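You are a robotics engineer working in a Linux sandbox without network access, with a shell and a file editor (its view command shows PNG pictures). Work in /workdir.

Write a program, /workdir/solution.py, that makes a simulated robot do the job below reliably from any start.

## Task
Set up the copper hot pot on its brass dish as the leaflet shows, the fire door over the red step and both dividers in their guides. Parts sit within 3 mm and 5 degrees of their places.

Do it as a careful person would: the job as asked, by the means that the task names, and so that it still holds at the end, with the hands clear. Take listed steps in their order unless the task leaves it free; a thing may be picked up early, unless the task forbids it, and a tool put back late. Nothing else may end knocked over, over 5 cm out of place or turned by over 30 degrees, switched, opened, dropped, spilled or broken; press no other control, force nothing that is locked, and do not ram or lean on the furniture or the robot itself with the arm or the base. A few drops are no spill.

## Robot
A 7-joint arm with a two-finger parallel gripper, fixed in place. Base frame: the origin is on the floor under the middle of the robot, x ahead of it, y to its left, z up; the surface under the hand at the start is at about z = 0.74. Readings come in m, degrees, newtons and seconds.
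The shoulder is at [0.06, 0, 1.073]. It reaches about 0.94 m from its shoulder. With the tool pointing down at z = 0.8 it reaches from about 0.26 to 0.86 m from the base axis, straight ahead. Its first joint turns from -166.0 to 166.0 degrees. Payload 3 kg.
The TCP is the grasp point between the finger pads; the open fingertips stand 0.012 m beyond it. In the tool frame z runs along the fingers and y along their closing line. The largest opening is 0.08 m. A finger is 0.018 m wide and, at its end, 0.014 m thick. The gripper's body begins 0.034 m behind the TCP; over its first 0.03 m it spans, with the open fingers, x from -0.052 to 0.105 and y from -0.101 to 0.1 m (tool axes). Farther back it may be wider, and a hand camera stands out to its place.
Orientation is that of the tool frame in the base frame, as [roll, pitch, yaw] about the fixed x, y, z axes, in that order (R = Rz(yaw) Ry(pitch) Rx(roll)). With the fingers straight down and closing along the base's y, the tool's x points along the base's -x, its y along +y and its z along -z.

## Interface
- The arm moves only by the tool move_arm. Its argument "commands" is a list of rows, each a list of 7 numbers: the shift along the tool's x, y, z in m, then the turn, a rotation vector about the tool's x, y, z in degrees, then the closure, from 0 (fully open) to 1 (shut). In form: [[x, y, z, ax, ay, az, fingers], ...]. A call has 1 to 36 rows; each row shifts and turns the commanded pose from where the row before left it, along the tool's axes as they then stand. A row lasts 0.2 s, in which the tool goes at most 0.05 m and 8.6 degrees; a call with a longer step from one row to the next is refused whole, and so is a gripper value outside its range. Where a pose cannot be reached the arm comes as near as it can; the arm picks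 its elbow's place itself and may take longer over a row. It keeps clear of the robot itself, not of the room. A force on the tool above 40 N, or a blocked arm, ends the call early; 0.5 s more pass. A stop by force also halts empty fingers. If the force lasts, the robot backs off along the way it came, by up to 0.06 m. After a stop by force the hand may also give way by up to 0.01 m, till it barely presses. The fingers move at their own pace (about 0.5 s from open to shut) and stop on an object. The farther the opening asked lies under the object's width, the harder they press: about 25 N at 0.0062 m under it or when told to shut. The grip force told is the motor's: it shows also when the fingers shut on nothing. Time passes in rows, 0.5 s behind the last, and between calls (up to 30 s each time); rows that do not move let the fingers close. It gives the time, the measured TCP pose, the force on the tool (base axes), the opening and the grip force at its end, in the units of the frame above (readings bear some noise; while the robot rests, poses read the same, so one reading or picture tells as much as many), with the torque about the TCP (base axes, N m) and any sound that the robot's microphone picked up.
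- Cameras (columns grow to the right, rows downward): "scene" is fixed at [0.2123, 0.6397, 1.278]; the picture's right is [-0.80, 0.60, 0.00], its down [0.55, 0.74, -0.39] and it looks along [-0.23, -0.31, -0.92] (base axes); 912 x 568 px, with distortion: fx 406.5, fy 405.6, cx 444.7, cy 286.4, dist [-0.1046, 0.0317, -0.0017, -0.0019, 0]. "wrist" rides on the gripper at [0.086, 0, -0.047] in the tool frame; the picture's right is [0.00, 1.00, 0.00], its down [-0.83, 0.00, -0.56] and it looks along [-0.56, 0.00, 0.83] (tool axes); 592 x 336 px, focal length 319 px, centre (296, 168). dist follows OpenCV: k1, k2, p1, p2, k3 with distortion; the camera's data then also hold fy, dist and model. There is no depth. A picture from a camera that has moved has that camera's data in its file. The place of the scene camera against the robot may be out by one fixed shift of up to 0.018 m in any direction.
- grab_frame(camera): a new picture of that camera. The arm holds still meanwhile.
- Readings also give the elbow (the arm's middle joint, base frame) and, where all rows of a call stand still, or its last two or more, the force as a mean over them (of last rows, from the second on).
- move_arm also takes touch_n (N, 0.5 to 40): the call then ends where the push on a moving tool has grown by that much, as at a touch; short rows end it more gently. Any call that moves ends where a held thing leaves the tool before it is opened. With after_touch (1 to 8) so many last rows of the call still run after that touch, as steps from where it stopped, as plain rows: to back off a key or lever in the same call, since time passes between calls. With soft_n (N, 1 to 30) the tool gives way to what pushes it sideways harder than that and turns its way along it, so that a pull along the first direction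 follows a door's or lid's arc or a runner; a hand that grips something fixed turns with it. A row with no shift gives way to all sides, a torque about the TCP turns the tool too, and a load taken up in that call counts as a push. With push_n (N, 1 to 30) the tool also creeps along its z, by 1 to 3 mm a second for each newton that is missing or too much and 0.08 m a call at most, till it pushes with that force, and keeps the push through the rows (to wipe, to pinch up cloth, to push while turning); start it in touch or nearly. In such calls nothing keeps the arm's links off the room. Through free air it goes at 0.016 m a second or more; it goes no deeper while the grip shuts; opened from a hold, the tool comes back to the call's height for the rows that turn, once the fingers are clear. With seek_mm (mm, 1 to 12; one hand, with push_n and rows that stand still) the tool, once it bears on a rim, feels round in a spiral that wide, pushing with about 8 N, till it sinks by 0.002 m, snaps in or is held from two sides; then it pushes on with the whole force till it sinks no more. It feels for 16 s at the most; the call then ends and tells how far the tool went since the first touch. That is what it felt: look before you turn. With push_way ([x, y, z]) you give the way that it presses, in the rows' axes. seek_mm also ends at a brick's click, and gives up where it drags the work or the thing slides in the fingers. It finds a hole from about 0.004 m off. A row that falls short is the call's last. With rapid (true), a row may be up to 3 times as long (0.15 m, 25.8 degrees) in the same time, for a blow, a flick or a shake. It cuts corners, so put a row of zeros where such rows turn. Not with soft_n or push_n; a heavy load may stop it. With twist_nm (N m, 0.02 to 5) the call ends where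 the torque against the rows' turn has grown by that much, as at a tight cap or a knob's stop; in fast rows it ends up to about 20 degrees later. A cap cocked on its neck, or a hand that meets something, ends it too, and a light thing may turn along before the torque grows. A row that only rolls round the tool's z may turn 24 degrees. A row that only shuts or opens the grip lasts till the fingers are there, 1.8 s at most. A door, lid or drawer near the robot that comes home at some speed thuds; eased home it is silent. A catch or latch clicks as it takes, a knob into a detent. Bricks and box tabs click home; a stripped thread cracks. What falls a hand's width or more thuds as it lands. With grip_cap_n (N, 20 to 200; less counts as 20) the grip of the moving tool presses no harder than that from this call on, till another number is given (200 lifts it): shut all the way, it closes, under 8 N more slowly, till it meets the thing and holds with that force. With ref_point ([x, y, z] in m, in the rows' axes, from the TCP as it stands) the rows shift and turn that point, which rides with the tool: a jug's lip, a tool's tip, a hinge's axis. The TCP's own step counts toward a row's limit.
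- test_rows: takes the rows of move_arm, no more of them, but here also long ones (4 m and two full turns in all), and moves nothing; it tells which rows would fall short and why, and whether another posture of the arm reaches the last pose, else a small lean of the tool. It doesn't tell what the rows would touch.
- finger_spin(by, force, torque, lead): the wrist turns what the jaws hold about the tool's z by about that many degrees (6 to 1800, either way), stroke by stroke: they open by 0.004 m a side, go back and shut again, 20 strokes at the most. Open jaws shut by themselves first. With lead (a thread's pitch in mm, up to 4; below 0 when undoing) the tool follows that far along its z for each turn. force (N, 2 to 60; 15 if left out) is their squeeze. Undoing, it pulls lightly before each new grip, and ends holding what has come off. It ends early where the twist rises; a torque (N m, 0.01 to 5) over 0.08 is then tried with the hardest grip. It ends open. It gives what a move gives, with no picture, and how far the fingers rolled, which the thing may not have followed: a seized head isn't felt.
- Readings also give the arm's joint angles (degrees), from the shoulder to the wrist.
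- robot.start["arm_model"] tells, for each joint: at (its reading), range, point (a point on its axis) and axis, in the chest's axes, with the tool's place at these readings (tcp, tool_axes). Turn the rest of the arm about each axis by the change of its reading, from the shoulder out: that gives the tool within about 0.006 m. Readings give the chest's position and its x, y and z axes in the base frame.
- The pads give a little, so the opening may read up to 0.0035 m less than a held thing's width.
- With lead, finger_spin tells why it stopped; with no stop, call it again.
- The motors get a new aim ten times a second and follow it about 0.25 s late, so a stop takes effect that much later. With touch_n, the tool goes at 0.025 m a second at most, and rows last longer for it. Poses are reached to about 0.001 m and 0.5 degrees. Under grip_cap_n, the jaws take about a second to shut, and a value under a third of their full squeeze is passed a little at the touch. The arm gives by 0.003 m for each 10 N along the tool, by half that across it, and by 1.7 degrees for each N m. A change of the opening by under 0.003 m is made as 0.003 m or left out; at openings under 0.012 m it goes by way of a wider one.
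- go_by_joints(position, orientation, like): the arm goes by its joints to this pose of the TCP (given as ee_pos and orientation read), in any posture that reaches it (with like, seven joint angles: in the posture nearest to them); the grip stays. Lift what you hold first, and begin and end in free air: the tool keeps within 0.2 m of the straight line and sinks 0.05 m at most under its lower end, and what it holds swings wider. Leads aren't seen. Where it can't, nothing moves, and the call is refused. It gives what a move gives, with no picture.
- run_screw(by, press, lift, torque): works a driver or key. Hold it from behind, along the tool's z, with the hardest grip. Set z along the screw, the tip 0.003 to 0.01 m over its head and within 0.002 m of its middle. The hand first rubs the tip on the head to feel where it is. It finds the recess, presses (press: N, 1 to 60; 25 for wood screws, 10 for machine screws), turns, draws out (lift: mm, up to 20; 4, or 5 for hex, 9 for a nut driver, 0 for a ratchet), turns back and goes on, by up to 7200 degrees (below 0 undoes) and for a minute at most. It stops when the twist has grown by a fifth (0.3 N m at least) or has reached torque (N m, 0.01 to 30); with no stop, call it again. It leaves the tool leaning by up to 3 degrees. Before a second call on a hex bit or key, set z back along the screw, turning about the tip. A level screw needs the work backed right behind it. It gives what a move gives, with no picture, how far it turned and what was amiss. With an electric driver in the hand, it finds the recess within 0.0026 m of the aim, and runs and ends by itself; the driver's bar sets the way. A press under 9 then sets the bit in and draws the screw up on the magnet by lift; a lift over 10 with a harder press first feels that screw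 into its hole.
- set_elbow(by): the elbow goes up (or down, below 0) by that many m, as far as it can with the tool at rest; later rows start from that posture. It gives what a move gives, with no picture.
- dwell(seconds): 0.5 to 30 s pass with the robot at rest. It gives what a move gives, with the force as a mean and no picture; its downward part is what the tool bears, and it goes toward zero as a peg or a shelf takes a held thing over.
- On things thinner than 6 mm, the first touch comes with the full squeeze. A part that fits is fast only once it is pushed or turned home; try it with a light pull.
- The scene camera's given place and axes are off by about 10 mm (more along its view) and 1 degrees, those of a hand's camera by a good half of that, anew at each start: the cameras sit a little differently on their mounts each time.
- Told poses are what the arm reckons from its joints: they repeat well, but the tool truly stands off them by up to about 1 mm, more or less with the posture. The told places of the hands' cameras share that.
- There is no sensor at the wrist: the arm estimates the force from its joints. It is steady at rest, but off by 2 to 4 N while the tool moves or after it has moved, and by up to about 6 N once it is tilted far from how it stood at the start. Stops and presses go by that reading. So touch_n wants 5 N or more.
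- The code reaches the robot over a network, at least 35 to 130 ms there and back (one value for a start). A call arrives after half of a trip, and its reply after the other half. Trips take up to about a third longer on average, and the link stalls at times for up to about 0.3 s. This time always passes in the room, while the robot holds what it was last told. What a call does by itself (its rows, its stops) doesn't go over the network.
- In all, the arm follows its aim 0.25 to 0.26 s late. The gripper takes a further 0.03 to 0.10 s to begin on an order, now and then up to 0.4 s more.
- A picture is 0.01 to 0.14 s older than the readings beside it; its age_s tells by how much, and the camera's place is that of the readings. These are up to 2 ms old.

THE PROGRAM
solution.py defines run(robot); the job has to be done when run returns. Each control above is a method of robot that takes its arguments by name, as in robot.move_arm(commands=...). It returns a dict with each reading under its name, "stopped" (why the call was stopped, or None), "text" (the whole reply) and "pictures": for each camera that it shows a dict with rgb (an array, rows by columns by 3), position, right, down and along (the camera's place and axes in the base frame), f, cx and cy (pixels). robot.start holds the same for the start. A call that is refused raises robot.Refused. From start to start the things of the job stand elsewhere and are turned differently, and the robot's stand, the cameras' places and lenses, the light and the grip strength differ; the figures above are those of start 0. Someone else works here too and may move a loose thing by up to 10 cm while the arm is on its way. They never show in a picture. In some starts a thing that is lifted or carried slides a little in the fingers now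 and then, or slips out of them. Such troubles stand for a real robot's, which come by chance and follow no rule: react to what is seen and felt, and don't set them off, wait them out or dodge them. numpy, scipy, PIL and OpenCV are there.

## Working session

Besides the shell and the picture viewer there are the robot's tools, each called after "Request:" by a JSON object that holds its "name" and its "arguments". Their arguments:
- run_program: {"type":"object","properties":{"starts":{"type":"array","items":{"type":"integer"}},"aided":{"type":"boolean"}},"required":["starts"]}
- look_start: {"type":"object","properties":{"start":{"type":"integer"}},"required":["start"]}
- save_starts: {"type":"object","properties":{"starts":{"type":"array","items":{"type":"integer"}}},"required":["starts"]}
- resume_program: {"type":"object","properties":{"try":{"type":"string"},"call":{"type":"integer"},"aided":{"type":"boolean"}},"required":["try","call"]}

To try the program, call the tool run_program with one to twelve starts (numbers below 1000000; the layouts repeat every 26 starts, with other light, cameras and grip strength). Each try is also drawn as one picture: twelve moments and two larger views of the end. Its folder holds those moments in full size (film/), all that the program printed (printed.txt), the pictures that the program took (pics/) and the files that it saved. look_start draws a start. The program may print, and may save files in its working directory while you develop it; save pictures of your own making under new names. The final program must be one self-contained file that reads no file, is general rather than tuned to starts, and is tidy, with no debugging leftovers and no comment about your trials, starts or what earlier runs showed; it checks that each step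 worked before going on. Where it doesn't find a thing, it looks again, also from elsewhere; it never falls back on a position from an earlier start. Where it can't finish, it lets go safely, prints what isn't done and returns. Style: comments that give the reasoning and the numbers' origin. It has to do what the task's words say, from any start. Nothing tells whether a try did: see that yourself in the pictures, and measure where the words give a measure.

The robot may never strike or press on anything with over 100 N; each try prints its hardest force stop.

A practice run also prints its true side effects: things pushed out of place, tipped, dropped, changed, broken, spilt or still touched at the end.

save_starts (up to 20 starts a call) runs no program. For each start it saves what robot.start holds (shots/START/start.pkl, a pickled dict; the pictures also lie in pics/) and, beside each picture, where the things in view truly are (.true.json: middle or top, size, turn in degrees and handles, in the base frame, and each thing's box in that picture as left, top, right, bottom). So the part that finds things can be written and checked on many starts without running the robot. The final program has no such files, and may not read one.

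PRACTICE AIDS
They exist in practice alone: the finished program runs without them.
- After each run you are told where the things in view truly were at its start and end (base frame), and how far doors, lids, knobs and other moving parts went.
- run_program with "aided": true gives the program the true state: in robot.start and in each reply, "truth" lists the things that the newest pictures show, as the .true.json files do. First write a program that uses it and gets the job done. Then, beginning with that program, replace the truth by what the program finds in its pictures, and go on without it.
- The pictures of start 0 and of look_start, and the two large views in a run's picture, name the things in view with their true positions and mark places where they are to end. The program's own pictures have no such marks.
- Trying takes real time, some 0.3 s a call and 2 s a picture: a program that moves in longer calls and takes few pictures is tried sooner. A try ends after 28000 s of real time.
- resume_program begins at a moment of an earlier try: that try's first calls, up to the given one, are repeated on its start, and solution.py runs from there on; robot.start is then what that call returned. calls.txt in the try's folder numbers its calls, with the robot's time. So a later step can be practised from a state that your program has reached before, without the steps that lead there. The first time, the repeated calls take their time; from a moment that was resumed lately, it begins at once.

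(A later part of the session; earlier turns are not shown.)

```bash
cd /workdir && cat src/e_leaflet.py src/f_table.py
```

```text
# ---------------------------------------------------------------- the leaflet

class Grip:
    """A way to hold a part: the tool's pose in the part's frame, and the part's width there.

    cost tells how poor a hold it is, in the units of awkwardness.
    """

    def __init__(self, tool, width, cost=0.0):
        self.tool, self.width = tool, width
        self.lean = angle_between(tool.axis, -UP)
        self.cost = cost + self.lean / 6
        # The fingers go round a thin wall with 5 mm a side, round other things with 9 mm.
        self.opening = min(width + (0.018 if width > 0.01 else 0.011), WIDE)


class Part:
    """A part and its place in the leaflet. Lengths are given in mm.

    base, seat: the part that it goes on, and where its foot then is in that part's frame.
    entry: how far over its seat it may first touch. fall: how far it may drop into its seat
    where the hand cannot go all the way. width, tip: its width where it is held, and how
    near to its foot the fingertips come. waist: the height and width at which it can be
    held from any side, should it have fallen over.
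    """

    def __init__(self, shape, base=None, seat=(0, 0, 0), entry=0, fall=0, width=0, tip=0, waist=()):
        self.shape, self.name, self.base = shape, shape.name, base
        self.seat, self.waist = Pose(np.array(seat) * MM), np.array(waist) * MM
        self.entry, self.fall, self.width, self.tip = entry * MM, fall * MM, width * MM, tip * MM
        self.pose = None      # where it is, as far as is known
        self.last = None      # where its middle was when it last went missing
        self.misses = []      # places that a close look found empty
        self.searches = 0     # since it was last seen closely
        self.placed = False

    @property
    def middle(self):
        return self.pose(self.shape.middle)

    def lose(self):
        if self.last is None or not self.searches:
            self.last = self.middle
        self.pose, self.placed = None, False

    def suppose(self, pose, plan, *arguments):
        """What the plan would give if the part had this pose."""
        real, self.pose = self.pose, pose
        found = plan(*arguments)
        self.pose = real
        return found

    def headings(self):
        """The camera's headings round a round part, beginning with a level closing line."""
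        return heading_of(self.pose.R[2]) + np.arange(0, 360, 15)

    def grips(self):
        """The grips from above, with which it can be put in."""
        if self.shape is STAND:
            # Too wide for the jaws: pinch its wall, 30 degrees or more away from the notches.
            holds = [(polar(0.0535, a, 0), a + side, 0) for a in range(0, 360, 15)
                     if abs(wrap(a, 180)) >= 30 for side in (-90, 90)]
        elif self.shape is DIVIDER:
            # Off its middle or nearer to its top, if the hand needs that to pass the chimney.
            holds = [(np.array([0, y, z]) * MM, a, abs(y) / 8 + z / 5)
                     for a in (90, 270) for y in (0, -8, 8, -15, 15) for z in (0, 6, 12)]
        else:
            holds = [(np.zeros(3), a, 0) for a in self.headings()]
        return [Grip(Pose(at + UP * (self.tip + finger_depth(lean)), pointing_down(heading, lean)), self.width, cost)
                for at, heading, cost in holds for lean in range(-48, 49, 8)]

    def rescue_grips(self):
        """The other grips, with which it can be turned up again."""
        if self.shape is STAND:
            # Its wall from the foot, or else from rim to rim; both away from the door.
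            by_foot = [Grip(STAND.flipped(Pose()) * grip.tool, grip.width) for grip in self.grips()
                       if abs(wrap(heading_of(grip.tool.p) - 90)) > 40]
            across = [Grip(Pose(polar(0.053, a, 0.031), np.column_stack([s * level(a + 90), -s * UP, -level(a)])), 0.062)
                      for a in range(0, 360, 15) if abs(wrap(a, 180)) >= 30 and abs(wrap(a + 90)) > 40 for s in (-1, 1)]
            return by_foot + across
        if self.shape is DIVIDER:
            # By two edges, from one face, with the fingers' corners level with the other face.
            grips = []
            for face, spin, lean in itertools.product((-90, 90), (0, 90, 180, 270), range(-60, 61, 5)):
                R = turn([0, 1, 0], face) @ pointing_down(spin, lean)
                x = np.sign(face) * (finger_depth(lean) - 1.7 * MM)
                grips += [Grip(Pose([x, 0, z], R), 0.044 if spin % 180 else 0.05, z / 0.01)
                          for z in ([0.022] if spin % 180 else [0.03, 0.037])]
            return grips
        if not len(self.waist):
            return []
        height, width = self.waist
        axes = [pointing_down(a, lean) for a in self.headings() for lean in range(-160, 161, 8)]
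        return [Grip(Pose(height * UP - back * R[:, 2], R), width, back / 0.008)
                for R in axes for back in (0, 0.004, 0.008)]

    def attitudes(self):
        """The ways in which it may be turned: a few at first, and all once it has gone missing.

        They lie so close that no point of the part is more than about 8 mm off.
        """
        if self.last is None:
            return leanings([0, 6, 12], 8) if self.shape.radius > 0.05 else leanings([0, 14, 28, 90], 16)
        if self.shape is DIVIDER:
            return [R @ turn(UP, a) @ turn([0, 1, 0], 90) for R in leanings(range(0, 91, 15), 20)
                    for a in range(0, 90, 15)]
        if self.shape.radius > 0.05:
            # The pot rolls back on its foot from any tilt. A lid on its back cannot be taken.
            return leanings(range(0, 91, 10), 11) if self.shape is STAND else leanings(range(0, 65, 8), 9)
        return leanings(range(0, 181, 18), 20)

    def place(self):
        """Its seat on its base. Each seat has over 1 mm of play, and up to 0.7 mm of that
        goes toward the dish's axis, so that errors do not add up along the stack."""
        base, dish = self.base.pose, self.base
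        while dish.base:
            dish = dish.base
        back = (dish.pose.p - base.p) * [1, 1, 0]
        back = back * min(1, 0.7 * MM / (np.linalg.norm(back) + 1e-9))
        yaw = dish.pose.yaw + wrap(base.yaw - dish.pose.yaw, 180) * bool(self.base.shape.period)
        return upright(base.p + back, yaw) * self.seat

    def goals(self):
        """The poses in which it counts as seated."""
        place = self.place()
        return [place * upright((0, 0, 0), a) for a in range(0, 360, self.shape.period or 15)]

    def seated(self):
        """Whether it is within the task's 3 mm and 5 degrees, less a margin for the measuring."""
        if not self.base:
            return True
        place, period = self.place(), self.shape.period
        off = np.linalg.norm(place.local(self.middle) - self.shape.middle)
        turned = abs(wrap(self.pose.yaw - place.yaw, period)) if period else 0
        return off < 0.0028 and self.pose.tilt < 4.5 and turned < 4


def leaflet():
    """The parts in the order of the leaflet's steps."""
    dish = Part(DISH)
    holder = Part(HOLDER, dish, (0, 0, 4), entry=4, width=48, tip=10, waist=(11, 48))
    block = Part(BLOCK, holder, (0, 0, 3.5), entry=19, fall=8, width=37, tip=18.5, waist=(14, 37))
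    burner = Part(BURNER, holder, (0, 0, 14), entry=17, width=56, tip=10, waist=(12, 56))
    stand = Part(STAND, dish, (0, 0, 4), entry=13, width=4, tip=43)
    pot = Part(POT, stand, (0, 0, 54), entry=8, width=42, tip=81)
    near, far = (Part(DIVIDER, pot, (0, y, 12), entry=38, fall=22, width=3, tip=24) for y in (-54, 54))
    lid = Part(LID, pot, (0, 0, 58), entry=44, width=52, tip=28)
    flue = Part(FLUE, pot, (0, 0, 92), entry=10, width=38, tip=37, waist=(34, 39))
    cap = Part(CAP, flue, (0, 0, 56.5), entry=7, width=16, tip=15, waist=(8, 42))
    return [dish, holder, block, burner, stand, pot, near, far, lid, flue, cap]


# ---------------------------------------------------------------- the table

class Table:
    """The board, what is known to stand on it, and the room that this leaves."""

    WALL = -0.52   # in the board's frame; the true wall is some 0.05 m farther left

    def __init__(self):
        self.parts = leaflet()
        self.dish = self.parts[0]
        self.board = None   # its pose; its foot is the table's top
        self.racks = []     # the poses of dividers in the racks

    @property
    def top(self):
        """The height of the board's top."""
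        return self.board.p[2] + BOARD.height

    def things(self, *but):
        """The shapes and poses of all that stands on the board, but for these parts."""
        found = [(shape, self.board * place) for shape, place in BOARD.fittings]
        for part in self.parts:
            if part.pose and part not in but:
                found.append((part.shape, part.pose))
                found += [(shape, part.pose * place) for shape, place in part.shape.fittings]
        return found

    def room(self, points, but=None):
        """How far the points are from the nearest thing, leaving out one part."""
        x, y, z = self.board.local(points).T
        # The table's top, the wall, and the leaflet, which stands 0.03 m behind the board's
        # left half and leans back.
        gaps = [z.min(), x.min() - self.WALL, np.maximum(0.2 + 0.3 * z - y, x - 0.1).min()]
        for shape, pose in [(BOARD, self.board)] + self.things(but):
            rough = np.linalg.norm(points - pose(shape.middle), axis=1) - shape.span
            near = rough < 0.03
            gaps.append(shape.distance(pose.local(points[near])).min() if near.any() else rough.min())
        return min(gaps)

    def hand_room(self, tool, opening, but=None):
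        return self.room(arm_points(tool, opening), but)

    def passage(self, tool, opening, but):
        """The hand's room on its ways to and from a pose: along its fingers, and straight up."""
        return min(self.hand_room(tool.shifted(rise * UP - back * tool.axis), opening, but)
                   for back, rise in ((0.02, 0), (0.045, 0), (0.045, 0.04), (0, 0.02), (0, 0.045), (0, 0.07)))

    def relief(self, but):
        """A function that gives the height of what lies under points, leaving out one part."""
        pitch, corner = 0.003, np.array([-0.66, -0.39])
        cells = lattice(np.arange(0, 1.32, pitch) + corner[0], np.arange(0, 0.78, pitch) + corner[1], [0])
        heights = (np.abs(cells[:, :2]) < BOARD.half[:2]).all(axis=1) * BOARD.height
        cells, rises = self.board(cells), np.arange(0, 0.26, 0.002)
        for shape, pose in self.things(but):
            near = np.linalg.norm((cells - pose(shape.middle))[:, :2], axis=1) < shape.span
            solid = shape.distance(pose.local(cells[near, None] + UP * rises[:, None])) < pitch / 2
            heights[near] = np.maximum(heights[near], (rises * solid).max(axis=1) - MM)
        heights = heights.reshape(-1, len(np.arange(0, 0.78, pitch))) + self.board.p[2]

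        def height(points):
            index = np.round((self.board.local(points)[..., :2] - corner) / pitch).astype(int)
            return heights[tuple(np.moveaxis(np.clip(index, 0, np.array(heights.shape) - 1), -1, 0))]
        return height

    def free_spots(self, part, near):
        """Poses in which a part may be stood on the board: roomy ones near a point first."""
        if part.shape is DIVIDER:
            return [rack for rack in self.racks if self.room(rack([[0, 0, 0.03]]), part) > 0.01]
        places = lattice(np.arange(-0.36, 0.37, 0.015), np.arange(-0.165, 0.17, 0.015), [BOARD.height])
        places = self.board(places[(np.abs(places[:, :2]) < BOARD.half[:2] - min(part.shape.span, 0.05)).all(axis=1)])
        gaps = np.full(len(places), 0.05)
        for shape, pose in self.things(part):
            middle = pose(shape.middle)
            radius = np.linalg.norm((pose(shape.hull) - middle)[:, :2], axis=1).max()
            gaps = np.minimum(gaps, np.linalg.norm((places - middle)[:, :2], axis=1) - radius - part.shape.span)
        worth = np.where(gaps > 0.005, 4 * gaps - np.linalg.norm(places - near, axis=1), -np.inf)
        return [Pose(p) for p in peaks(places, worth, 0.05, 12)]

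    # ------------------------------------------------------------ ways through the air

    def lowest(self, points):
        """How far the points must be over their present height to pass all things by 15 mm."""
        least = self.top + 0.015 - points[:, 2].min()
        rise = least + 0.28
        while rise > least:
            spare = self.room(points + rise * UP) - 0.015
            if spare < 0.003:
                return rise
            rise -= spare
        return least

    def route(self, start, goal, outline, load=None, bow=0.0, skew=1.0):
        """Poses that lead over the things between two poses, and what that route costs.

        outline gives the points of the hand and its load for a pose. bow bends the route to
        one side, most of all early or late by skew. A load is kept as low as may be, and the
        cost is how far and how awkwardly it would fall, summed along the way.
        """
        way = between(start, goal, 0.025)
        shares = np.arange(1, len(way) + 1) / len(way)
        aside = bow * level(heading_of(goal.p - start.p) + 90)
        way = [tool.shifted(aside * np.sin(np.pi * share ** skew)) for tool, share in zip(way, shares)]
        way = [start] + [tool.shifted(self.board.R[:, 0] * max(
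            self.WALL + 0.02 - self.board.local(outline(tool))[:, 0].min(), 0)) for tool in way]
        own = np.array([tool.p[2] for tool in way])
        ground = own + [self.top - outline(tool)[:, 2].min() for tool in way]
        clear = own + [self.lowest(outline(tool)) for tool in way]
        # Parts up to 29 mm high are passed over wherever someone may have put them.
        unknown = max([0.029] + [p.shape.height for p in self.parts if not p.pose and p is not load])
        need = np.maximum(clear, ground + unknown + 0.011)
        need = np.maximum(need, np.maximum(np.r_[need[1:], 0], np.r_[0, need[:-1]]))
        keep = [0, -1] if load else slice(None)
        need[keep] = np.maximum(need, own)[keep]
        # No dipping between two high stretches.
        heights = np.minimum(np.maximum.accumulate(need), np.maximum.accumulate(need[::-1])[::-1])
        way = [Pose([*tool.p[:2], z], tool.R) for tool, z in zip(way, heights)]
        places = self.board.local(np.array([tool.p for tool in way]))
        astray = (np.abs(places[:, :2]) > BOARD.half[:2] - 0.03).any(axis=1) * 0.1
        risk = heights + clear - 2 * ground + astray + [bool(bow) and not reachable(tool) for tool in way]
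        cost = risk[1:] @ np.linalg.norm(np.diff(places[:, :2], axis=0), axis=1)
        return [drawn_in(tool) for tool in way] + [goal], cost


# ---------------------------------------------------------------- planning moves

# Take the part with the grip and lower it to the goal, or so far short of it. It may first
# touch at the height entry over the goal; that is 0 on the open board.
Move = collections.namedtuple('Move', 'part grip goal entry short')


def first(count, things):
    return list(itertools.islice(things, count))


class Planner:
    """Works out moves on the table as it is known."""

    def __init__(self, table):
        self.table = table

    def move_to(self, part, grip, goals, entry=0.0, fall=0.0, spare=0.0):
        """The Move to the best of the goals, or None. The hand must pass all things by spare."""
        table = self.table
        goals = [goal for goal in goals
                 if all(reachable(goal.shifted(rise * UP) * grip.tool) for rise in (0, max(entry, 0.015) + 0.02))]
        goals.sort(key=lambda goal: awkwardness(goal * grip.tool))
        for short, goal in itertools.product(np.arange(0, fall + MM / 2, MM), goals):
            tool = goal.shifted(short * UP) * grip.tool
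            if (all(table.hand_room(tool, width, part) > 0.5 * MM for width in (grip.opening, grip.width))
                    and table.passage(tool, grip.opening, part) > spare):
                return Move(part, grip, goal, entry, short)
        return None

    def standing(self, part, grip, spots):
        """The Move that stands a part, held like this, on one of the spots."""
        shape = part.shape
        if shape is DIVIDER:
            # A rack is 13 mm high. Half of that holds it while it slides down the rest.
            goals = [spot * upright((0, 0, 0), a) for spot in spots for a in (0, 180)]
            return self.move_to(part, grip, goals, 0.014, 0.007, 0.003) if grip.lean < 66 else None
        # Where the hand cannot lean so far, a squat part may be let go on the edge of its
        # foot, at up to two thirds of the tilt from which it rights itself.
        for tilt in np.arange(0, min(shape.rights * 2 / 3, grip.lean + 1), 6):
            R = turn(unit(np.cross(grip.tool.axis, -UP)), tilt)
            if grip.lean - tilt < 66:
                move = self.resting(part, grip, R, ([(spot.p, a) for a in range(0, 360, 30)] for spot in spots))
                if move:
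                    return move
        return None

    def lying(self, part, grip, poses):
        """The Move that lays a part, held like this, on its side as one of these poses does."""
        down = grip.tool.axis * [1, part.shape is not DIVIDER, 0]
        if np.linalg.norm(down) < 0.5:
            return None
        R = swing(unit(down), -UP)
        return self.resting(part, grip, R, ([(pose(part.shape.middle), heading_of(pose.axis) - heading_of(R[:, 2]))]
                                            for pose in poses))

    def resting(self, part, grip, R, choices):
        """The Move that rests a part, tipped by R, on the board. Each choice lists places and yaws."""
        tipped = part.shape.posed(np.zeros(3), R)
        tipped = tipped.shifted(-UP * tipped(part.shape.hull)[:, 2].min())
        lack = -(tipped * grip.tool)(hand_points(grip.opening))[:, 2].min()
        # Held by its edges, a divider is let go a little over the board.
        fall = 0.002 * (part.shape is DIVIDER)
        for choice in choices if lack < fall - 0.5 * MM else ():
            goals = [upright([*place[:2], self.table.top], yaw) * tipped for place, yaw in choice]
            move = self.move_to(part, grip, goals, 0.0, fall, 0.008)
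            if move:
                return move
        return None

    def best_move(self, part, grips, onward):
        """The handiest Move with one of the grips, or None. onward gives the Move for a grip."""
        def usable(grip):
            tool, points = part.pose * grip.tool, hand_points(grip.opening)
            return (tool.axis[2] < -0.5 and abs(tool.R[2, 1]) < 0.75 and reachable(tool)
                    and part.shape.distance(grip.tool(points[points[:, 2] < -0.03])).min() > 0.002)

        least, best = np.inf, None
        priced = [(awkwardness(part.pose * grip.tool) + grip.cost, grip) for grip in grips if usable(grip)]
        for cost, grip in sorted(priced, key=lambda pair: pair[0]):
            if cost >= least:
                break
            tool = part.pose * grip.tool
            room = self.table.hand_room(tool, grip.opening, part)
            room = min(room, self.table.passage(tool, grip.opening, part)) if room > 0 else room
            # Places are known to about 1.5 mm. So 3 mm of room cost as much as a lean of
            # 14 degrees or a fall of 12 mm into the seat, and 8 mm cost nothing.
            cost += max(8 - room / MM, 0) ** 2 / 6
            move = room > 0 and cost < least and onward(grip)
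            if move:
                # Letting go of a tilted part is a risk too.
                cost += move.short / 0.003 + (move.goal.tilt / 4 if move.goal.tilt < 80 else 0)
                least, best = (cost, move) if cost < least else (least, best)
        # The block is the same at both ends, so either will do for its top.
        return best

    def move_in(self, part):
        """The Move that takes a part straight to its seat."""
        goals = part.goals()
        return self.best_move(part, part.grips(), lambda grip: self.move_to(part, grip, goals, part.entry, part.fall))

    def move_up(self, part, spots):
        """The Move that stands a part on one of the spots."""
        return self.best_move(part, part.grips() + part.rescue_grips(), lambda grip: self.standing(part, grip, spots))

    def move_round(self, part, spots):
        """The Move that lays a part on its side, so turned that it can then be stood up."""
        @functools.lru_cache
        def poses():
            places = [spot.p for spot in self.table.free_spots(Part(FLUE), part.middle)[:4]]
            # It is easiest to take with its top toward the robot and a little to one side.
            lying = (part.shape.posed(place, turn(UP, azimuth(place) + bearing) @ turn([0, 1, 0], 90))
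                     for bearing in (120, 150, 90, 225, 60, 270) for place in places)
            lying = (pose.shifted(UP * (self.table.top - pose(part.shape.hull)[:, 2].min())) for pose in lying)
            return first(3, (pose for pose in lying if self.table.room(pose(part.shape.hull), part) > -MM
                             and part.suppose(pose, self.move_up, part, spots)))
        return self.best_move(part, part.rescue_grips() + part.grips(), lambda grip: self.lying(part, grip, poses()))

    def own_move(self, part, direct=True):
        """The Move that puts a part in, or else stands or turns it so that this can follow."""
        move = direct and self.move_in(part)
        if not move:
            spots = self.table.free_spots(part, part.middle)
            spots = first(4, (spot for spot in spots if part.suppose(spot, self.move_in, part)))
            move = spots and (self.move_up(part, spots) or self.move_round(part, spots))
        return move

    def make_room(self, part):
        """The Move that takes a loose neighbour out of a part's way."""
        others = [p for p in self.table.parts if p.pose and not p.placed and p is not part and p.shape is not DIVIDER]
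        for other in sorted(others, key=lambda p: p.shape.distance(p.pose.local(part.middle))):
            if other.suppose(None, self.own_move, part):
                spots = self.table.free_spots(other, other.middle + 0.1 * unit(other.middle - part.middle))
                move = self.move_up(other, first(2, (s for s in spots if other.suppose(s, self.own_move, part))))
                if move:
                    return move
        return None
```

```bash
cd /workdir && sed -n 1,400p src/e_job.py
```

```text
# ---------------------------------------------------------------- the leaflet

class Grip:
    """A way to hold a part: the tool's pose in the part's frame, and the part's width there."""

    def __init__(self, tool, width):
        self.tool, self.width = tool, width
        # The fingers go round a thin wall with 5 mm a side, round other things with 9 mm.
        self.opening = min(width + (0.018 if width > 0.01 else 0.011), WIDE)


class Part:
    """A part and its place in the leaflet. Lengths are given in mm.

    base, seat: the part that it goes on, and where its foot then is in that part's frame.
    entry: how far over its seat it may first touch. fall: how far it may drop into its seat
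    where the hand cannot go all the way. width, tip: its width where it is held, and how
    near to its foot the fingertips come. waist: the height and width at which it can be
    held from any side, should it have fallen over.
    """

    def __init__(self, shape, base=None, seat=(0, 0, 0), entry=0, fall=0, width=0, tip=0, waist=()):
        self.shape, self.name, self.base = shape, shape.name, base
        self.seat, self.waist = Pose(np.array(seat) * MM), np.array(waist) * MM
        self.entry, self.fall, self.width, self.tip = entry * MM, fall * MM, width * MM, tip * MM
        self.pose = None      # where it is, as far as is known
        self.last = None      # where its middle was when it last went missing
        self.misses = []      # places that a close look found empty
        self.searches = 0     # since it was last seen closely
        self.placed = False

    @property
    def middle(self):
        return self.pose(self.shape.middle)

    def lose(self):
        if self.last is None or not self.searches:
            self.last = self.middle
        self.pose, self.placed = None, False

    def headings(self):
        """The camera's headings round a round part, beginning with a level closing line."""
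        return heading_of(self.pose.R[2]) + np.arange(0, 360, 15)

    def grips(self):
        """The grips from above, with which it can be put in."""
        if self.shape is STAND:
            # Too wide for the jaws: pinch its wall, 30 degrees or more away from the notches.
            holds = [(polar(0.0535, a, 0), a + side) for a in range(0, 360, 15)
                     if abs(wrap(a, 180)) >= 30 for side in (-90, 90)]
        elif self.shape is DIVIDER:
            holds = [((0, y, 0), a) for a in (90, 270) for y in (0, -0.008, 0.008, -0.015, 0.015)]
        else:
            holds = [((0, 0, 0), a) for a in self.headings()]
        return [Grip(Pose(at + UP * (self.tip + finger_depth(lean)), pointing_down(heading, lean)), self.width)
                for at, heading in holds for lean in range(-48, 49, 8)]

    def rescue_grips(self):
        """The grips round its waist, with which it can be turned up again."""
        if not len(self.waist):
            return []
        height, width = self.waist
        if self.shape is DIVIDER:
            # By its edges, from one face, with the fingers' corners 0.5 mm short of the other.
            axes = [(pointing_down(a, lean), lean) for a in (0, 180) for lean in range(-70, 71, 5) if abs(lean) > 30]
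            return [Grip(Pose([-np.sign(R[0, 2]) * (finger_depth(90 - lean) - MM), 0, height], R), width)
                    for R, lean in axes]
        axes = [pointing_down(a, lean) for a in self.headings() for lean in range(-160, 161, 8)]
        return [Grip(Pose(height * UP - back * R[:, 2], R), width) for R in axes for back in (0, 0.004, 0.008)]

    def place(self):
        """Its seat on its base. Each seat has over 1 mm of play, and up to 0.7 mm of that
        goes toward the dish's axis, so that errors do not add up along the stack."""
        base, dish = self.base.pose, self.base
        while dish.base:
            dish = dish.base
        back = (dish.pose.p - base.p) * [1, 1, 0]
        back = back * min(1, 0.7 * MM / (np.linalg.norm(back) + 1e-9))
        yaw = dish.pose.yaw + wrap(base.yaw - dish.pose.yaw, 180) * bool(self.base.shape.period)
        return upright(base.p + back, yaw) * self.seat

    def goals(self):
        """The poses in which it counts as seated."""
        return [self.place() * upright((0, 0, 0), a) for a in range(0, 360, self.shape.period or 15)]

    def seated(self):
        """Whether it is within the task's 3 mm and 5 degrees, less a margin for the measuring."""
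        if not self.base:
            return True
        place, period = self.place(), self.shape.period
        off = np.linalg.norm(place.local(self.middle) - self.shape.middle)
        turned = abs(wrap(self.pose.yaw - place.yaw, period)) if period else 0
        return off < 0.0028 and self.pose.tilt < 4.5 and turned < 4


def leaflet():
    """The parts in the order of the leaflet's steps."""
    dish = Part(DISH)
    holder = Part(HOLDER, dish, (0, 0, 4), entry=4, width=48, tip=10, waist=(11, 48))
    block = Part(BLOCK, holder, (0, 0, 3.5), entry=19, fall=8, width=37, tip=18.5, waist=(14, 37))
    burner = Part(BURNER, holder, (0, 0, 14), entry=17, width=56, tip=10, waist=(12, 56))
    stand = Part(STAND, dish, (0, 0, 4), entry=13, width=4, tip=43)
    pot = Part(POT, stand, (0, 0, 54), entry=8, width=42, tip=81)
    near, far = (Part(DIVIDER, pot, (0, y, 12), entry=38, fall=22, width=3, tip=36, waist=(32, 50))
                 for y in (-54, 54))
    lid = Part(LID, pot, (0, 0, 58), entry=44, width=52, tip=28)
    flue = Part(FLUE, pot, (0, 0, 92), entry=10, width=38, tip=37, waist=(34, 39))
    cap = Part(CAP, flue, (0, 0, 56.5), entry=7, width=16, tip=15, waist=(8, 42))
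    return [dish, holder, block, burner, stand, pot, near, far, lid, flue, cap]


# ---------------------------------------------------------------- the table

SURE = 25   # a find that is worth more needs no comparing with others


class Table:
    """The board, what is known to stand on it, and the room that this leaves."""

    WALL = -0.52   # in the board's frame; the true wall is some 0.05 m farther left

    def __init__(self):
        self.parts = leaflet()
        self.dish = self.parts[0]
        self.board = None   # its pose; its foot is the table's top
        self.racks = []     # the poses of dividers in the racks

    @property
    def top(self):
        """The height of the board's top."""
        return self.board.p[2] + BOARD.height

    def things(self, *but):
        """The shapes and poses of all that stands on the board, but for these parts."""
        found = [(shape, self.board * place) for shape, place in BOARD.fittings]
        for part in self.parts:
            if part.pose and part not in but:
                found.append((part.shape, part.pose))
                found += [(shape, part.pose * place) for shape, place in part.shape.fittings]
        return found

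    def room(self, points, but=None):
        """How far the points are from the nearest thing, leaving out one part."""
        x, y, z = self.board.local(points).T
        # The table's top, the wall, and the leaflet, which stands 0.03 m behind the board's
        # left half and leans back.
        gaps = [z.min(), x.min() - self.WALL, np.maximum(0.2 + 0.3 * z - y, x - 0.1).min()]
        for shape, pose in [(BOARD, self.board)] + self.things(but):
            rough = np.linalg.norm(points - pose(shape.middle), axis=1) - shape.span
            near = rough < 0.03
            gaps.append(shape.distance(pose.local(points[near])).min() if near.any() else rough.min())
        return min(gaps)

    def hand_room(self, tool, opening, but=None):
        return self.room(arm_points(tool, opening), but)

    def off_wall(self, tool, points):
        """The same pose, moved away from the wall till these points are 0.02 m clear of it."""
        lack = self.WALL + 0.02 - self.board.local(points)[:, 0].min()
        return tool.shifted(max(lack, 0) * self.board.R[:, 0])

    def lowest(self, points, unknown):
        """How far the points must be over their present height to pass all things by 15 mm.

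        Things up to the height unknown are passed over wherever they may be.
        """
        bottom = points[:, 2].min()
        least, rise = self.top + unknown + 0.011 - bottom, self.top + 0.3 - bottom
        while rise > least:
            spare = self.room(points + rise * UP) - 0.015
            if spare < 0.003:
                return rise
            rise -= spare
        return least

    def places(self, part, near=None):
        """Where a loose part may stand: all over the table, or within 0.14 m of a point,
        and then on top of other parts too. The others are halfway between table and board."""
        places = self.board(lattice(np.arange(-0.5, 0.5, 0.006), np.arange(-0.24, 0.24, 0.006), [0.009]))
        if near is not None:
            places = places[np.linalg.norm((places - near)[:, :2], axis=1) < 0.14]
        for other in self.parts:
            if other.pose and other is not part and other.shape is not DIVIDER:
                over = np.linalg.norm((places - other.middle)[:, :2], axis=1) < other.shape.radius
                if near is None or part.shape.radius > 0.05:
                    places = places[~over]
                else:
                    columns = places[over, None] + UP * np.arange(0, 0.24, 0.002)[:, None]
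                    solid = other.shape.distance(other.pose.local(columns)) < 0.001
                    places[over, 2] = np.maximum(places[over, 2], (columns[..., 2] * solid).max(axis=1))
        return places

    def free_spots(self, part, near):
        """Poses in which a part may be stood on the board, the nearest to a point first."""
        if part.shape is DIVIDER:
            return [rack for rack in self.racks if self.room(rack([[0, 0, 0.03]]), part) > 0.01]
        margin = part.shape.span + 0.012
        places = self.board(lattice(np.arange(margin - 0.37, 0.37 - margin, 0.02),
                                    np.arange(margin - 0.17, 0.17 - margin, 0.02), [BOARD.height]))
        places = sorted(places, key=lambda p: np.linalg.norm(p - near))
        column = np.concatenate([arc(r * margin / MM, z)[::2, 0] for r in (0.3, 0.65, 1)
                                 for z in (8, 25, 60, 90, 110, 122)])
        free = (Pose(p) for p in places if self.room(column + p, part) > 0.007)
        return list(itertools.islice(free, 0, 100, 10))

    # ------------------------------------------------------------ planning grips

    def way_to(self, part, grip, goals, entry, fall, spare):
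        """The best of the goals for a part held like this, and how far short the hand must stop.

        On its way down there the hand must pass all things with so much to spare.
        """
        goals = [g for g in goals if reachable(g * grip.tool) and reachable(g.shifted((entry + 0.02) * UP) * grip.tool)]
        goals.sort(key=lambda g: awkwardness(g * grip.tool))
        for short in np.arange(0, fall + MM / 2, MM):
            for goal in goals:
                tool = goal.shifted(short * UP) * grip.tool
                if (all(self.hand_room(tool, w, part) > 0.5 * MM for w in (grip.width, grip.opening))
                        and all(self.hand_room(tool.shifted(rise * UP), grip.opening, part) > spare
                                for rise in (0.02, 0.045, 0.07))):
                    return goal, short
        return None

    def way_in(self, part, grip):
        """The way into the part's seat."""
        return self.way_to(part, grip, part.goals(), part.entry, part.fall, 0.0)

    def way_down(self, part, grip, spots):
        """The way to stand the part on one of the spots; held by its foot, it goes on its side."""
        shape, lean = part.shape, angle_between(grip.tool.axis, -UP)
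        axis = unit(np.cross(grip.tool.axis, -UP))
        turns = [upright((0, 0, 0), a) for a in range(0, 360, 180 if shape is DIVIDER else 30)]
        # Where the hand cannot lean so far, a squat part may be let go on the edge of its
        # foot, at up to two thirds of the tilt from which it rights itself.
        for tilt in [90] if lean > 115 else np.arange(0, min(shape.rights * 2 / 3, lean + 1), 6):
            R = turn(axis, tilt)
            tipped = Pose(-UP * (shape.hull @ R[2]).min(), R)
            if lean - tilt < 66 and (tipped * grip.tool)(hand_points(grip.opening))[:, 2].min() > 0.5 * MM:
                for spot in spots:
                    way = self.way_to(part, grip, [spot * about * tipped for about in turns], 0.014, 0, 0.012)
                    if way:
                        return way
        return None

    def choose_grip(self, part, grips, onward):
        """The handiest of the grips that has room round the part and a way onward, or None."""
        def usable(grip):
            tool, points = part.pose * grip.tool, hand_points(grip.opening)
            return (angle_between(tool.axis, -UP) < 60 and abs(tool.R[2, 1]) < 0.4 and reachable(tool)
                    and part.shape.distance(grip.tool(points[points[:, 2] < -0.03])).min() > 0.002)

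        def cost_of(grip):
            off_middle = abs(grip.tool.p[1]) / 0.008 if part.shape is DIVIDER else 0
            return awkwardness(part.pose * grip.tool) + angle_between(grip.tool.axis, -UP) / 6 + off_middle

        least, best = np.inf, None
        for grip in sorted(filter(usable, grips), key=cost_of):
            cost, tool = cost_of(grip), part.pose * grip.tool
            if cost >= least:
                break
            # The hand comes down, then in along its fingers, and leaves straight up.
            room = min(self.hand_room(tool.shifted(rise * UP - back * tool.axis), grip.opening, part)
                       for back, rise in ((0, 0), (0.02, 0), (0.045, 0), (0.045, 0.04), (0, 0.03), (0, 0.07)))
            # Places are known to about 1.5 mm. So 3 mm of room cost as much as a lean of
            # 14 degrees or a fall of 12 mm into the seat, and 8 mm cost nothing.
            cost += max(8 - room / MM, 0) ** 2 / 6
            way = room > 0 and cost < least and onward(grip)
            if way:
                # Letting go of a tilted part is a risk too.
                cost += way[1] / 0.003 + (way[0].tilt / 4 if way[0].tilt < 80 else 0)
                least, best = (cost, grip) if cost < least else (least, best)
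        return best

    # ------------------------------------------------------------ finding parts in pictures

    def aim(self, views, part):
        """Let the pictures allow for all that may hide this part."""
        for view in views:
            view.blockers = self.things(part) + view.load

    def attitudes(self, part):
        """The ways in which a part may be turned; one that has gone missing may lie anyhow."""
        shape, fallen = part.shape, part.last is not None
        if shape is DIVIDER:
            flat = [R @ turn(UP, a) @ turn([0, 1, 0], 90) for R in leanings([0, 18]) for a in range(0, 180, 15)]
            return [self.board.R] + flat * fallen
        if shape.radius > 0.05:
            return leanings([0, 6, 12] + [20, 30] * fallen)
        # Lying on its brim and its knob, the cap has its axis at 126 degrees.
        return leanings([0, 14, 28, 90] + [44, 60, 75, 108, 126, 146, 166, 180] * fallen)

    def fit(self, part, views, middle, span):
        """The best Match of a part with its middle near this point. A part whose pose is
        unknown is taken to rest at the height of its foot, whatever its attitude."""
        shape = part.shape
        self.aim(views, part)
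        starts = [Pose(middle - R @ shape.middle, R) for R in self.attitudes(part)]
        if not part.pose:
            foot = middle[2] - shape.height / 2
            starts = [pose.shifted(UP * (foot - pose(shape.hull)[:, 2].min())) for pose in starts]
        match = search(shape, views, starts, cloud(span, 0.003, 0.009), 0.003, keep=4 + len(starts) // 40)
        if part.pose:
            expected = search(shape, views, [part.pose], cloud(5 * MM, MM, MM), MM, NEAR)
            match = max(match, expected, key=lambda m: m.score)
        if shape.keys is not None:
            match = Match(shape, refine(shape, best_yaw(shape, match.pose, views), views), views)
        if part.last is not None:
            covered = self.covered(part, match.pose, views)
            match.believable &= covered < match.score / 3
        # These look the same from both ends. One that lies has toppled off the board, top outward.
        if shape in (BLOCK, DIVIDER) and match.pose.axis @ (UP + 0.2 * unit(middle - self.board.p)) < 0:
            match.pose = shape.overturned(match.pose)
        return match

    def covered(self, part, pose, views):
        """How much of the other parts' score a part at this pose would hide.

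        Where they show right through it, its edges are only borrowed from them.
        """
        total = 0
        for other in self.parts:
            if other.pose and other is not part:
                for sign, extra in ((1, []), (-1, [(part.shape, pose)])):
                    for view in views:
                        view.blockers = self.things(part, other) + view.load + extra
                    total += sign * Match(other.shape, other.pose, views).score
        self.aim(views, part)
        return total

    def spot(self, part, views, near=None):
        """The likeliest pose of a missing part in these pictures, or None, and what that is worth."""
        shape, places = part.shape, self.places(part, near)
        if shape.radius > 0.05:
            for view in views:
                view.blockers = []
            values = sum(view.scores(shape, Pose(), places, 0.006) for view in views)
        else:
            values = spots(shape, views, places + shape.middle)
        likely = [part.place().p] if near is not None and part.base and part.base.placed else []
        if shape is DIVIDER:
            likely += [rack.p for rack in self.free_spots(part, None)]
        best, found = 4, None   # a divider seen from afar, the faintest part, is worth 6
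        for place in likely + peaks(places, values, 0.03, 8):
            match = self.fit(part, views, place + shape.middle, 0.015)
            middle = match.pose(shape.middle)
            # What a close look has not borne out counts half each time.
            misses = sum(np.linalg.norm(middle - miss) < 0.025 for miss in part.misses)
            worth = match.score * (match.edges - CHANCE) / 2 ** misses
            if match.believable and worth > best and self.possible(part, match.pose):
                best, found = worth, match.pose
                if worth > SURE:
                    break
        return found, best

    def possible(self, part, pose):
        """Whether a part could rest so: neither afloat, nor sunk in, nor in another's place."""
        twins = [p for p in self.parts if p.shape is part.shape and p is not part and p.pose]
        return (abs(self.room(pose(part.shape.hull), part)) < 0.008
                and all(np.linalg.norm(p.middle - pose(part.shape.middle)) > 0.015 for p in twins))

    def settle(self, divider):
        """A divider that lies rests on what is under it; one in a rack shows where the slot is."""
        if divider.pose.tilt > 60:
            divider.pose = divider.pose.shifted(-UP * self.room(divider.pose(DIVIDER.hull), divider))
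        self.racks = [Pose([*divider.pose.p[:2], rack.p[2]], rack.R)
                      if np.linalg.norm(divider.middle - rack(DIVIDER.middle)) < 0.004 else rack for rack in self.racks]

    def notice(self, views, but=None):
        """Give up the places of loose parts which these pictures should show and do not.

        The dish counts as loose till the first part sits on it.
        """
        loose = [p for p in self.parts if not p.placed] + [self.dish] * (not self.parts[1].placed)
        for part in loose:
            if not part.pose or part is but:
                continue
            self.aim(views, part)
            sight = Match(part.shape, part.pose, views)
            if sight.count < 60 or sight.seen < 0.3:
                continue
            pose = refine(part.shape, part.pose, views, NEAR, reaches=(6, 4, 2, 1.5))
            match = max(sight, Match(part.shape, pose, views), key=lambda m: m.score)
            shifted = np.linalg.norm(match.pose(part.shape.middle) - part.middle)
            # Bright metal mirrors its neighbours, so a wrong colour counts only with weak edges.
            if match.edges < (0.55 if match.colour < 0.35 else 0.3) or (part.placed and shifted > 0.004):
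                print(f'{part.name}: it has been moved')
                part.lose()
            elif match.believable and not part.placed:
                part.pose = match.pose


# ---------------------------------------------------------------- the job

class Job:
    def __init__(self, robot):
        self.robot, self.arm, self.optics, self.table = robot, Arm(robot), Optics(), Table()
        self.load = None      # the part in the hand
        self.grip = None      # how it is held

    @property
```

```bash
cd /workdir && sed -n 400,728p src/e_job.py
```

```text
    @property
    def hold(self):
        """The load's pose in the tool frame."""
        return self.grip.tool.inverse()

    def travel(self, goal):
        """Go to a pose over the things in between. A load is kept as low as they allow."""
        arm, table = self.arm, self.table
        # Parts up to 29 mm high are passed over wherever someone may have put them.
        unknown = max([0.029] + [p.shape.height for p in table.parts if not p.pose and p is not self.load])

        def outline(tool):
            points = arm_points(tool, arm.held or WIDE)
            return np.concatenate([points, (tool * self.hold)(self.load.shape.hull)]) if self.load else points

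        way = [arm.tool] + [table.off_wall(tool, outline(tool)) for tool in between(arm.tool, goal, 0.025)]
        own = np.array([tool.p[2] for tool in way])
        need = own + [table.lowest(outline(tool), unknown) for tool in way]
        need = np.maximum(need, np.maximum(np.r_[need[1:], 0], np.r_[0, need[:-1]]))
        keep = [0, -1] if self.load else slice(None)
        need[keep] = np.maximum(need, own)[keep]
        # No dipping between two high stretches.
        heights = np.minimum(np.maximum.accumulate(need), np.maximum.accumulate(need[::-1])[::-1])
        way = [drawn_in(Pose([*tool.p[:2], z], tool.R)) for tool, z in zip(way, heights)]
        arm.move(*way, goal, stride=0.03 if self.load else 0.045)

    # ------------------------------------------------------------ looking

    def picture(self):
        view = View(self.robot.grab_frame(camera='wrist')['pictures']['wrist'], self.arm.width, self.optics)
        view.load = [(self.load.shape, view.tool * self.hold)] if self.load else []
        return view

    def look(self, target, side, distance, pitch=56):
        """A picture of a point from a side, which counts from the board's far side.

        Where the hand has no room there, it goes round and back as little as it needs.
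        """
        bearing = wrap(self.table.board.yaw + 90 - azimuth(target)) + side
        changes = itertools.product(np.arange(0, 0.2, 0.02), np.arange(-105, 106, 15))
        for back, aside in sorted(changes, key=lambda c: c[0] / 0.02 + abs(c[1]) / 10):
            tool = viewpoint(target, np.clip(bearing + aside, BEARINGS[0] + 15, BEARINGS[1] - 15),
                             distance + back, pitch)
            if reachable(tool) and self.table.hand_room(tool, WIDE) > 0.025:
                self.arm.opening = WIDE
                self.travel(tool)
                return self.picture()
        raise Trouble('there is no room to look at it')

    def find_dish(self):
        """Sweep round from high up till the dish shows, and guess the board from it."""
        arm, table = self.arm, self.table
        first = azimuth(np.array(self.robot.start['ee_pos']))
        # The hand starts over the table. From there it goes to the robot's front first, and
        # never far behind the robot, where the room is unknown.
        for heading in [first, *np.clip(first + np.array([-35, 35, -70, 70]) * np.sign(first), -110, 110)]:
            arm.move(Pose([*arm.tool.p[:2], 1.08], arm.tool.R),
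                     Pose([*(SHOULDER + 0.46 * level(heading))[:2], 1.08], pointing_down(heading)))
            view = self.picture()
            self.optics.wood = view.wood_tint()[1]
            # The table is at about 0.74 m, the board 12 mm thick.
            places = cloud(0.42, 0.006) + [*(SHOULDER + 0.62 * level(heading))[:2], 0.752]
            for place in peaks(places, view.scores(DISH, Pose(), places, 0.006), 0.05, 3):
                match = search(DISH, [view], [Pose(place)], cloud(0.009, 0.003, 0.018), 0.003, LEVEL)
                if match.believable and match.edges > 0.45 and match.seen > 0.7:
                    table.dish.pose = upright(match.pose.p, best_yaw(DISH, match.pose, [view]).yaw)
                    table.board = table.dish.pose * DISH_ON_BOARD.inverse()
                    return
        raise Trouble('it is nowhere to be seen')

    def calibrate(self):
        """Find the camera's slip on its mount from how the dish looks from all sides."""
        dish = self.table.dish
        views = [self.look(dish.middle, side, distance, pitch) for side, distance, pitch
                 in ((-75, 0.25, 56), (0, 0.28, 42), (10, 0.2, 56), (90, 0.24, 72), (170, 0.25, 56))]
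        self.optics.wood = max(view.wood_tint() for view in views)[1]
        firsts = [search(DISH, [view], [dish.pose], cloud(0.03, 0.003, 0.018), 0.003, LEVEL).pose
                  for view in views]
        firsts = [best_yaw(DISH, pose, [view]) for pose, view in zip(firsts, views)]
        pose = refine(DISH, upright(firsts[0].p, firsts[0].yaw), views, (0.03, 0.03, 0.03, 1e-3, 1e-3, 20),
                      reaches=(2, 4, 3, 2, 1.5, 1.5, 1.5), firsts=firsts)
        if min(Match(DISH, pose, [view]).edges for view in views) < 0.45:
            self.optics.slip = Pose()
            raise Trouble('its pictures do not agree')
        dish.pose, dish.placed = pose, True
        self.table.board = pose * DISH_ON_BOARD.inverse()

    def overview(self, side):
        """Three pictures that together show the whole board and the table round it."""
        targets = self.table.board(lattice([-0.26, 0, 0.26], [-0.065], [0.03]))
        distances = np.linalg.norm(targets - self.arm.tool.p, axis=1)
        return [self.look(target, side, 0.38, 62) for target in targets[::1 if distances[0] < distances[2] else -1]]

    def survey(self, views):
        """Check the places of the loose parts and find the missing ones, the big ones first."""
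        self.table.notice(views)
        for part in sorted(self.table.parts, key=lambda p: -p.shape.radius):
            part.pose = part.pose or self.table.spot(part, views)[0]

    def get_bearings(self):
        """Find the dish, the camera's slip, the board's outline and all the parts."""
        table = self.table
        self.find_dish()
        self.calibrate()
        views = self.overview(0)
        starts = [table.board * upright((0, 0, 0), a) for a in (0, -2, 2, -5, 5)]
        table.board = search(BOARD, views, starts, cloud(0.11, 0.004), 0.004, FLAT).pose
        table.racks = [table.board * rack for rack in RACKS]
        self.survey(views)
        return True

    def seek(self, part):
        """Search for a missing part: round its last place first, then on the whole table."""
        table, pose, worth = self.table, None, 0
        part.searches += 1
        if part.last is not None:
            views = [self.look(part.last, side, 0.33, 62) for side in (25, -25)]
            table.notice(views)
            pose, worth = table.spot(part, views, part.last)
        for side in (0, 50, -50):
            if worth > SURE or (pose and side):
                break
            views = self.overview(side)
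            table.notice(views)
            pose, worth = max((pose, worth), table.spot(part, views), key=lambda find: find[1])
        part.pose = pose

    def locate(self, part):
        """Measure a part closely from two sides, and give the pictures."""
        for sides in ((55, -55), (100, -10), (140, 30)):
            if not part.pose:
                self.seek(part)
            if not part.pose:
                raise Trouble('it is nowhere to be seen')
            views = [self.look(part.middle, side, 0.15 + part.shape.radius) for side in sides]
            match = self.table.fit(part, views, part.middle, 0.018)
            # Each picture must show it there, or it was moved between them.
            if match.believable and min(Match(part.shape, match.pose, [v]).edges for v in views) > 0.3:
                part.pose, part.searches = match.pose, 0
                if part.shape is DIVIDER:
                    self.table.settle(part)
                return views
            part.misses.append(part.middle)
            part.lose()
        raise Trouble('its pictures do not agree')

    def check_others(self, part, views):
        """Stop the step if these pictures show that another part has been moved."""
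        known = [p for p in self.table.parts if p.pose]
        self.table.notice(views, but=part)
        if not all(p.pose for p in known):
            raise Trouble('things round it have changed')

    # ------------------------------------------------------------ handling

    def pick_up(self, part, grip, views):
        """Take the part with this grip, after a last look from just over it, and lift it."""
        arm, shape = self.arm, part.shape
        tool = part.pose * grip.tool
        arm.opening = grip.opening
        self.travel(drawn_in(tool.shifted(-0.045 * tool.axis)))
        view = self.picture()
        self.check_others(part, [view])
        self.table.aim(views + [view], part)
        again = Match(shape, refine(shape, part.pose, [view], (0.003, 0.003, 0.001, 1, 1, 1)), [view])
        if again.edges < (0.5 if again.colour < 0.35 else 0.3) or np.linalg.norm(again.pose.p - part.pose.p) > 0.003:
            part.lose()
            raise Trouble('it is no longer where it was')
        part.pose = refine(shape, part.pose, views + [view], reaches=(2, 1.5, 1.5))
        if shape is DIVIDER:
            self.table.settle(part)
        tool = part.pose * grip.tool
        arm.move(tool.shifted(-0.03 * tool.axis), stride=0.01)
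        if arm.feel(tool, 0.003, 8, 0.003) > 0.003:
            raise Trouble('the fingers met something on their way down')
        arm.set_fingers(0)
        if abs(arm.width - grip.width) > min(0.004, grip.width / 2):
            arm.set_fingers(grip.opening)
            raise Trouble('the fingers did not close on it')
        # Closing centres the part between the pads; along them it stays as it stood.
        hold = grip.tool.inverse()
        hold = hold.shifted((arm.tool.local(part.pose.p) - hold.p) * [1, 0, 1])
        arm.held, self.load, self.grip, part.pose = arm.width, part, Grip(hold.inverse(), grip.width), None
        arm.move(drawn_in(arm.tool.shifted(0.03 * UP)), stride=0.008)

    def lower(self, goal, entry, short=0.0):
        """Lower the load by touch to a pose in a seat or slot, or so far short of it, and let go.

        Where it meets a rim on its way, it is tried again 1.5 mm to each side. If it is past
        the rim and gets no deeper from any side, it has slid down in the fingers and is home.
        """
        arm, tool = self.arm, goal * self.grip.tool
        asides = [np.zeros(3)] + [1.5 * MM * level(goal.yaw + a) for a in (0, 180, 90, 270)]
        over, stops = entry + 0.004, []
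        for aside in asides:
            arm.feel(tool.shifted(aside + over * UP), 0.004, 12, 0.002)
            arm.feel(tool.shifted(aside + (short or -0.003) * UP), MM, 6, 0.003 if short else 0.005)
            stops.append(arm.tool.p[2] - tool.p[2])
            slid = len(stops) == len(asides) and stops[-1] < min(entry - 0.003, min(stops) + 0.002)
            if stops[-1] < short + 0.003 or slid:
                self.let_go(goal)
                return
            over = max(entry, stops[-1]) + 0.004
            arm.move(tool.shifted(aside + over * UP), stride=0.008)
        raise Trouble('it does not go in')

    def put_in(self):
        """Take the load to its seat."""
        part = self.load
        way = self.table.way_in(part, self.grip)
        if not way:
            raise Trouble('held as it is, it cannot be put in')
        goal, short = way
        self.travel(goal.shifted((part.entry + 0.02) * UP) * self.grip.tool)
        self.check_others(part, [self.picture()])
        self.lower(goal, part.entry, short)

    def put_down(self, spots):
        """Stand the load on one of these free spots and let go."""
        way = self.table.way_down(self.load, self.grip, spots)
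        if not way:
            raise Trouble('there is no room to put it down')
        goal = way[0]
        tool = goal * self.grip.tool
        self.travel(tool.shifted(0.03 * UP))
        if self.load.shape is DIVIDER:
            self.lower(goal, 0.014)   # a rack is 13 mm high
        else:
            self.arm.feel(tool.shifted(0.006 * UP), 0.004, 12, 0.002)
            self.arm.feel(tool.shifted(-0.002 * UP), MM, 6, 0.004)
            self.let_go(goal)

    def let_go(self, pose):
        """Open round the load, which then rests at this pose, and back away from it."""
        self.arm.set_fingers(self.grip.opening)
        part, self.load = self.load, None
        # What is let go on the edge of its foot falls back on it.
        part.pose = upright(pose.p * [1, 1, 0] + self.table.top * UP, pose.yaw) if 5 < pose.tilt < 50 else pose
        self.arm.back_off()

    # ------------------------------------------------------------ the steps

    def set_aside(self, part, views, spots):
        """Stand a part on one of these spots, and tell whether a grip for that was found."""
        for _ in range(2 if part.shape in (BLOCK, DIVIDER) else 1):
            grip = self.table.choose_grip(part, part.grips() + part.rescue_grips(),
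                                          lambda grip: self.table.way_down(part, grip, spots))
            if grip:
                self.pick_up(part, grip, views)
                self.put_down(spots)
                return True
            if part.shape in (BLOCK, DIVIDER):
                part.pose = part.shape.overturned(part.pose)   # either end will do for the top
        return False

    def make_room(self, part):
        """Put the nearest loose neighbour of a part 0.15 m farther away."""
        table = self.table
        others = [p for p in table.parts if p.pose and not p.placed and p is not part and p.shape is not DIVIDER]
        for other in sorted(others, key=lambda p: p.shape.distance(p.pose.local(part.middle)))[:2]:
            away = other.middle + 0.15 * unit(other.middle - part.middle)
            if self.set_aside(other, self.locate(other), table.free_spots(other, away)):
                return
        raise Trouble('there is no room to take hold of it')

    def fit_in(self, part):
        """See whether the part sits in its place. If it does not, bring it there or nearer to that."""
        table = self.table
        for other in table.parts:
            if not other.pose and other is not part and other.searches < 2:
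                self.seek(other)
        views = self.locate(part)
        self.check_others(part, views)
        if part.seated():
            part.placed = True
            return
        grip = table.choose_grip(part, part.grips(), lambda grip: table.way_in(part, grip))
        if grip:
            self.pick_up(part, grip, views)
            self.put_in()
        # No one grip serves at both ends, so it is first stood up where there is room.
        elif not self.set_aside(part, views, table.free_spots(part, part.middle)):
            self.make_room(part)

    def recover(self):
        """After trouble: get the hand empty and up out of the way."""
        arm = self.arm
        if arm.held:
            with contextlib.suppress(Trouble):
                self.put_down(self.table.free_spots(self.load, arm.tool.p))
        if arm.held:
            # With no better place for it, lower it where it is till it rests on something.
            with contextlib.suppress(Trouble):
                arm.feel(Pose([*arm.tool.p[:2], self.table.top], arm.tool.R), 0.003, 6, 0.002)
                arm.set_fingers(self.grip.opening)
        if self.load:
            self.load.last = np.array([*(arm.tool * self.hold)(self.load.shape.middle)[:2], self.table.top])
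            self.load = None
        with contextlib.suppress(Trouble):
            arm.back_off()
            arm.untangle()

    def attempt(self, name, step, *arguments):
        """Take a step and tell whether it is done; where it goes wrong, say why and recover."""
        try:
            return step(*arguments)
        except (Trouble, self.robot.Refused) as trouble:
            print(f'{name}: {trouble}')
            self.recover()
            return False

    def work(self):
        """Work through the leaflet, always at the first part that is not in its place."""
        if not any(self.attempt(DISH.name, self.get_bearings) for _ in range(3)):
            return
        tries = collections.Counter()
        for part in iter(lambda: next((p for p in self.table.parts if not p.placed), None), None):
            tries[part] += 1
            if tries[part] > 12 or part.searches > 4:
                return
            self.attempt(part.name, self.fit_in, part)


def run(robot):
    job = Job(robot)
    job.work()
    job.recover()
    left = [part.name for part in job.table.parts if not part.placed]
    print('Not done. Not in place: ' + ', '.join(left) if left else 'The hot pot is set up.')
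```

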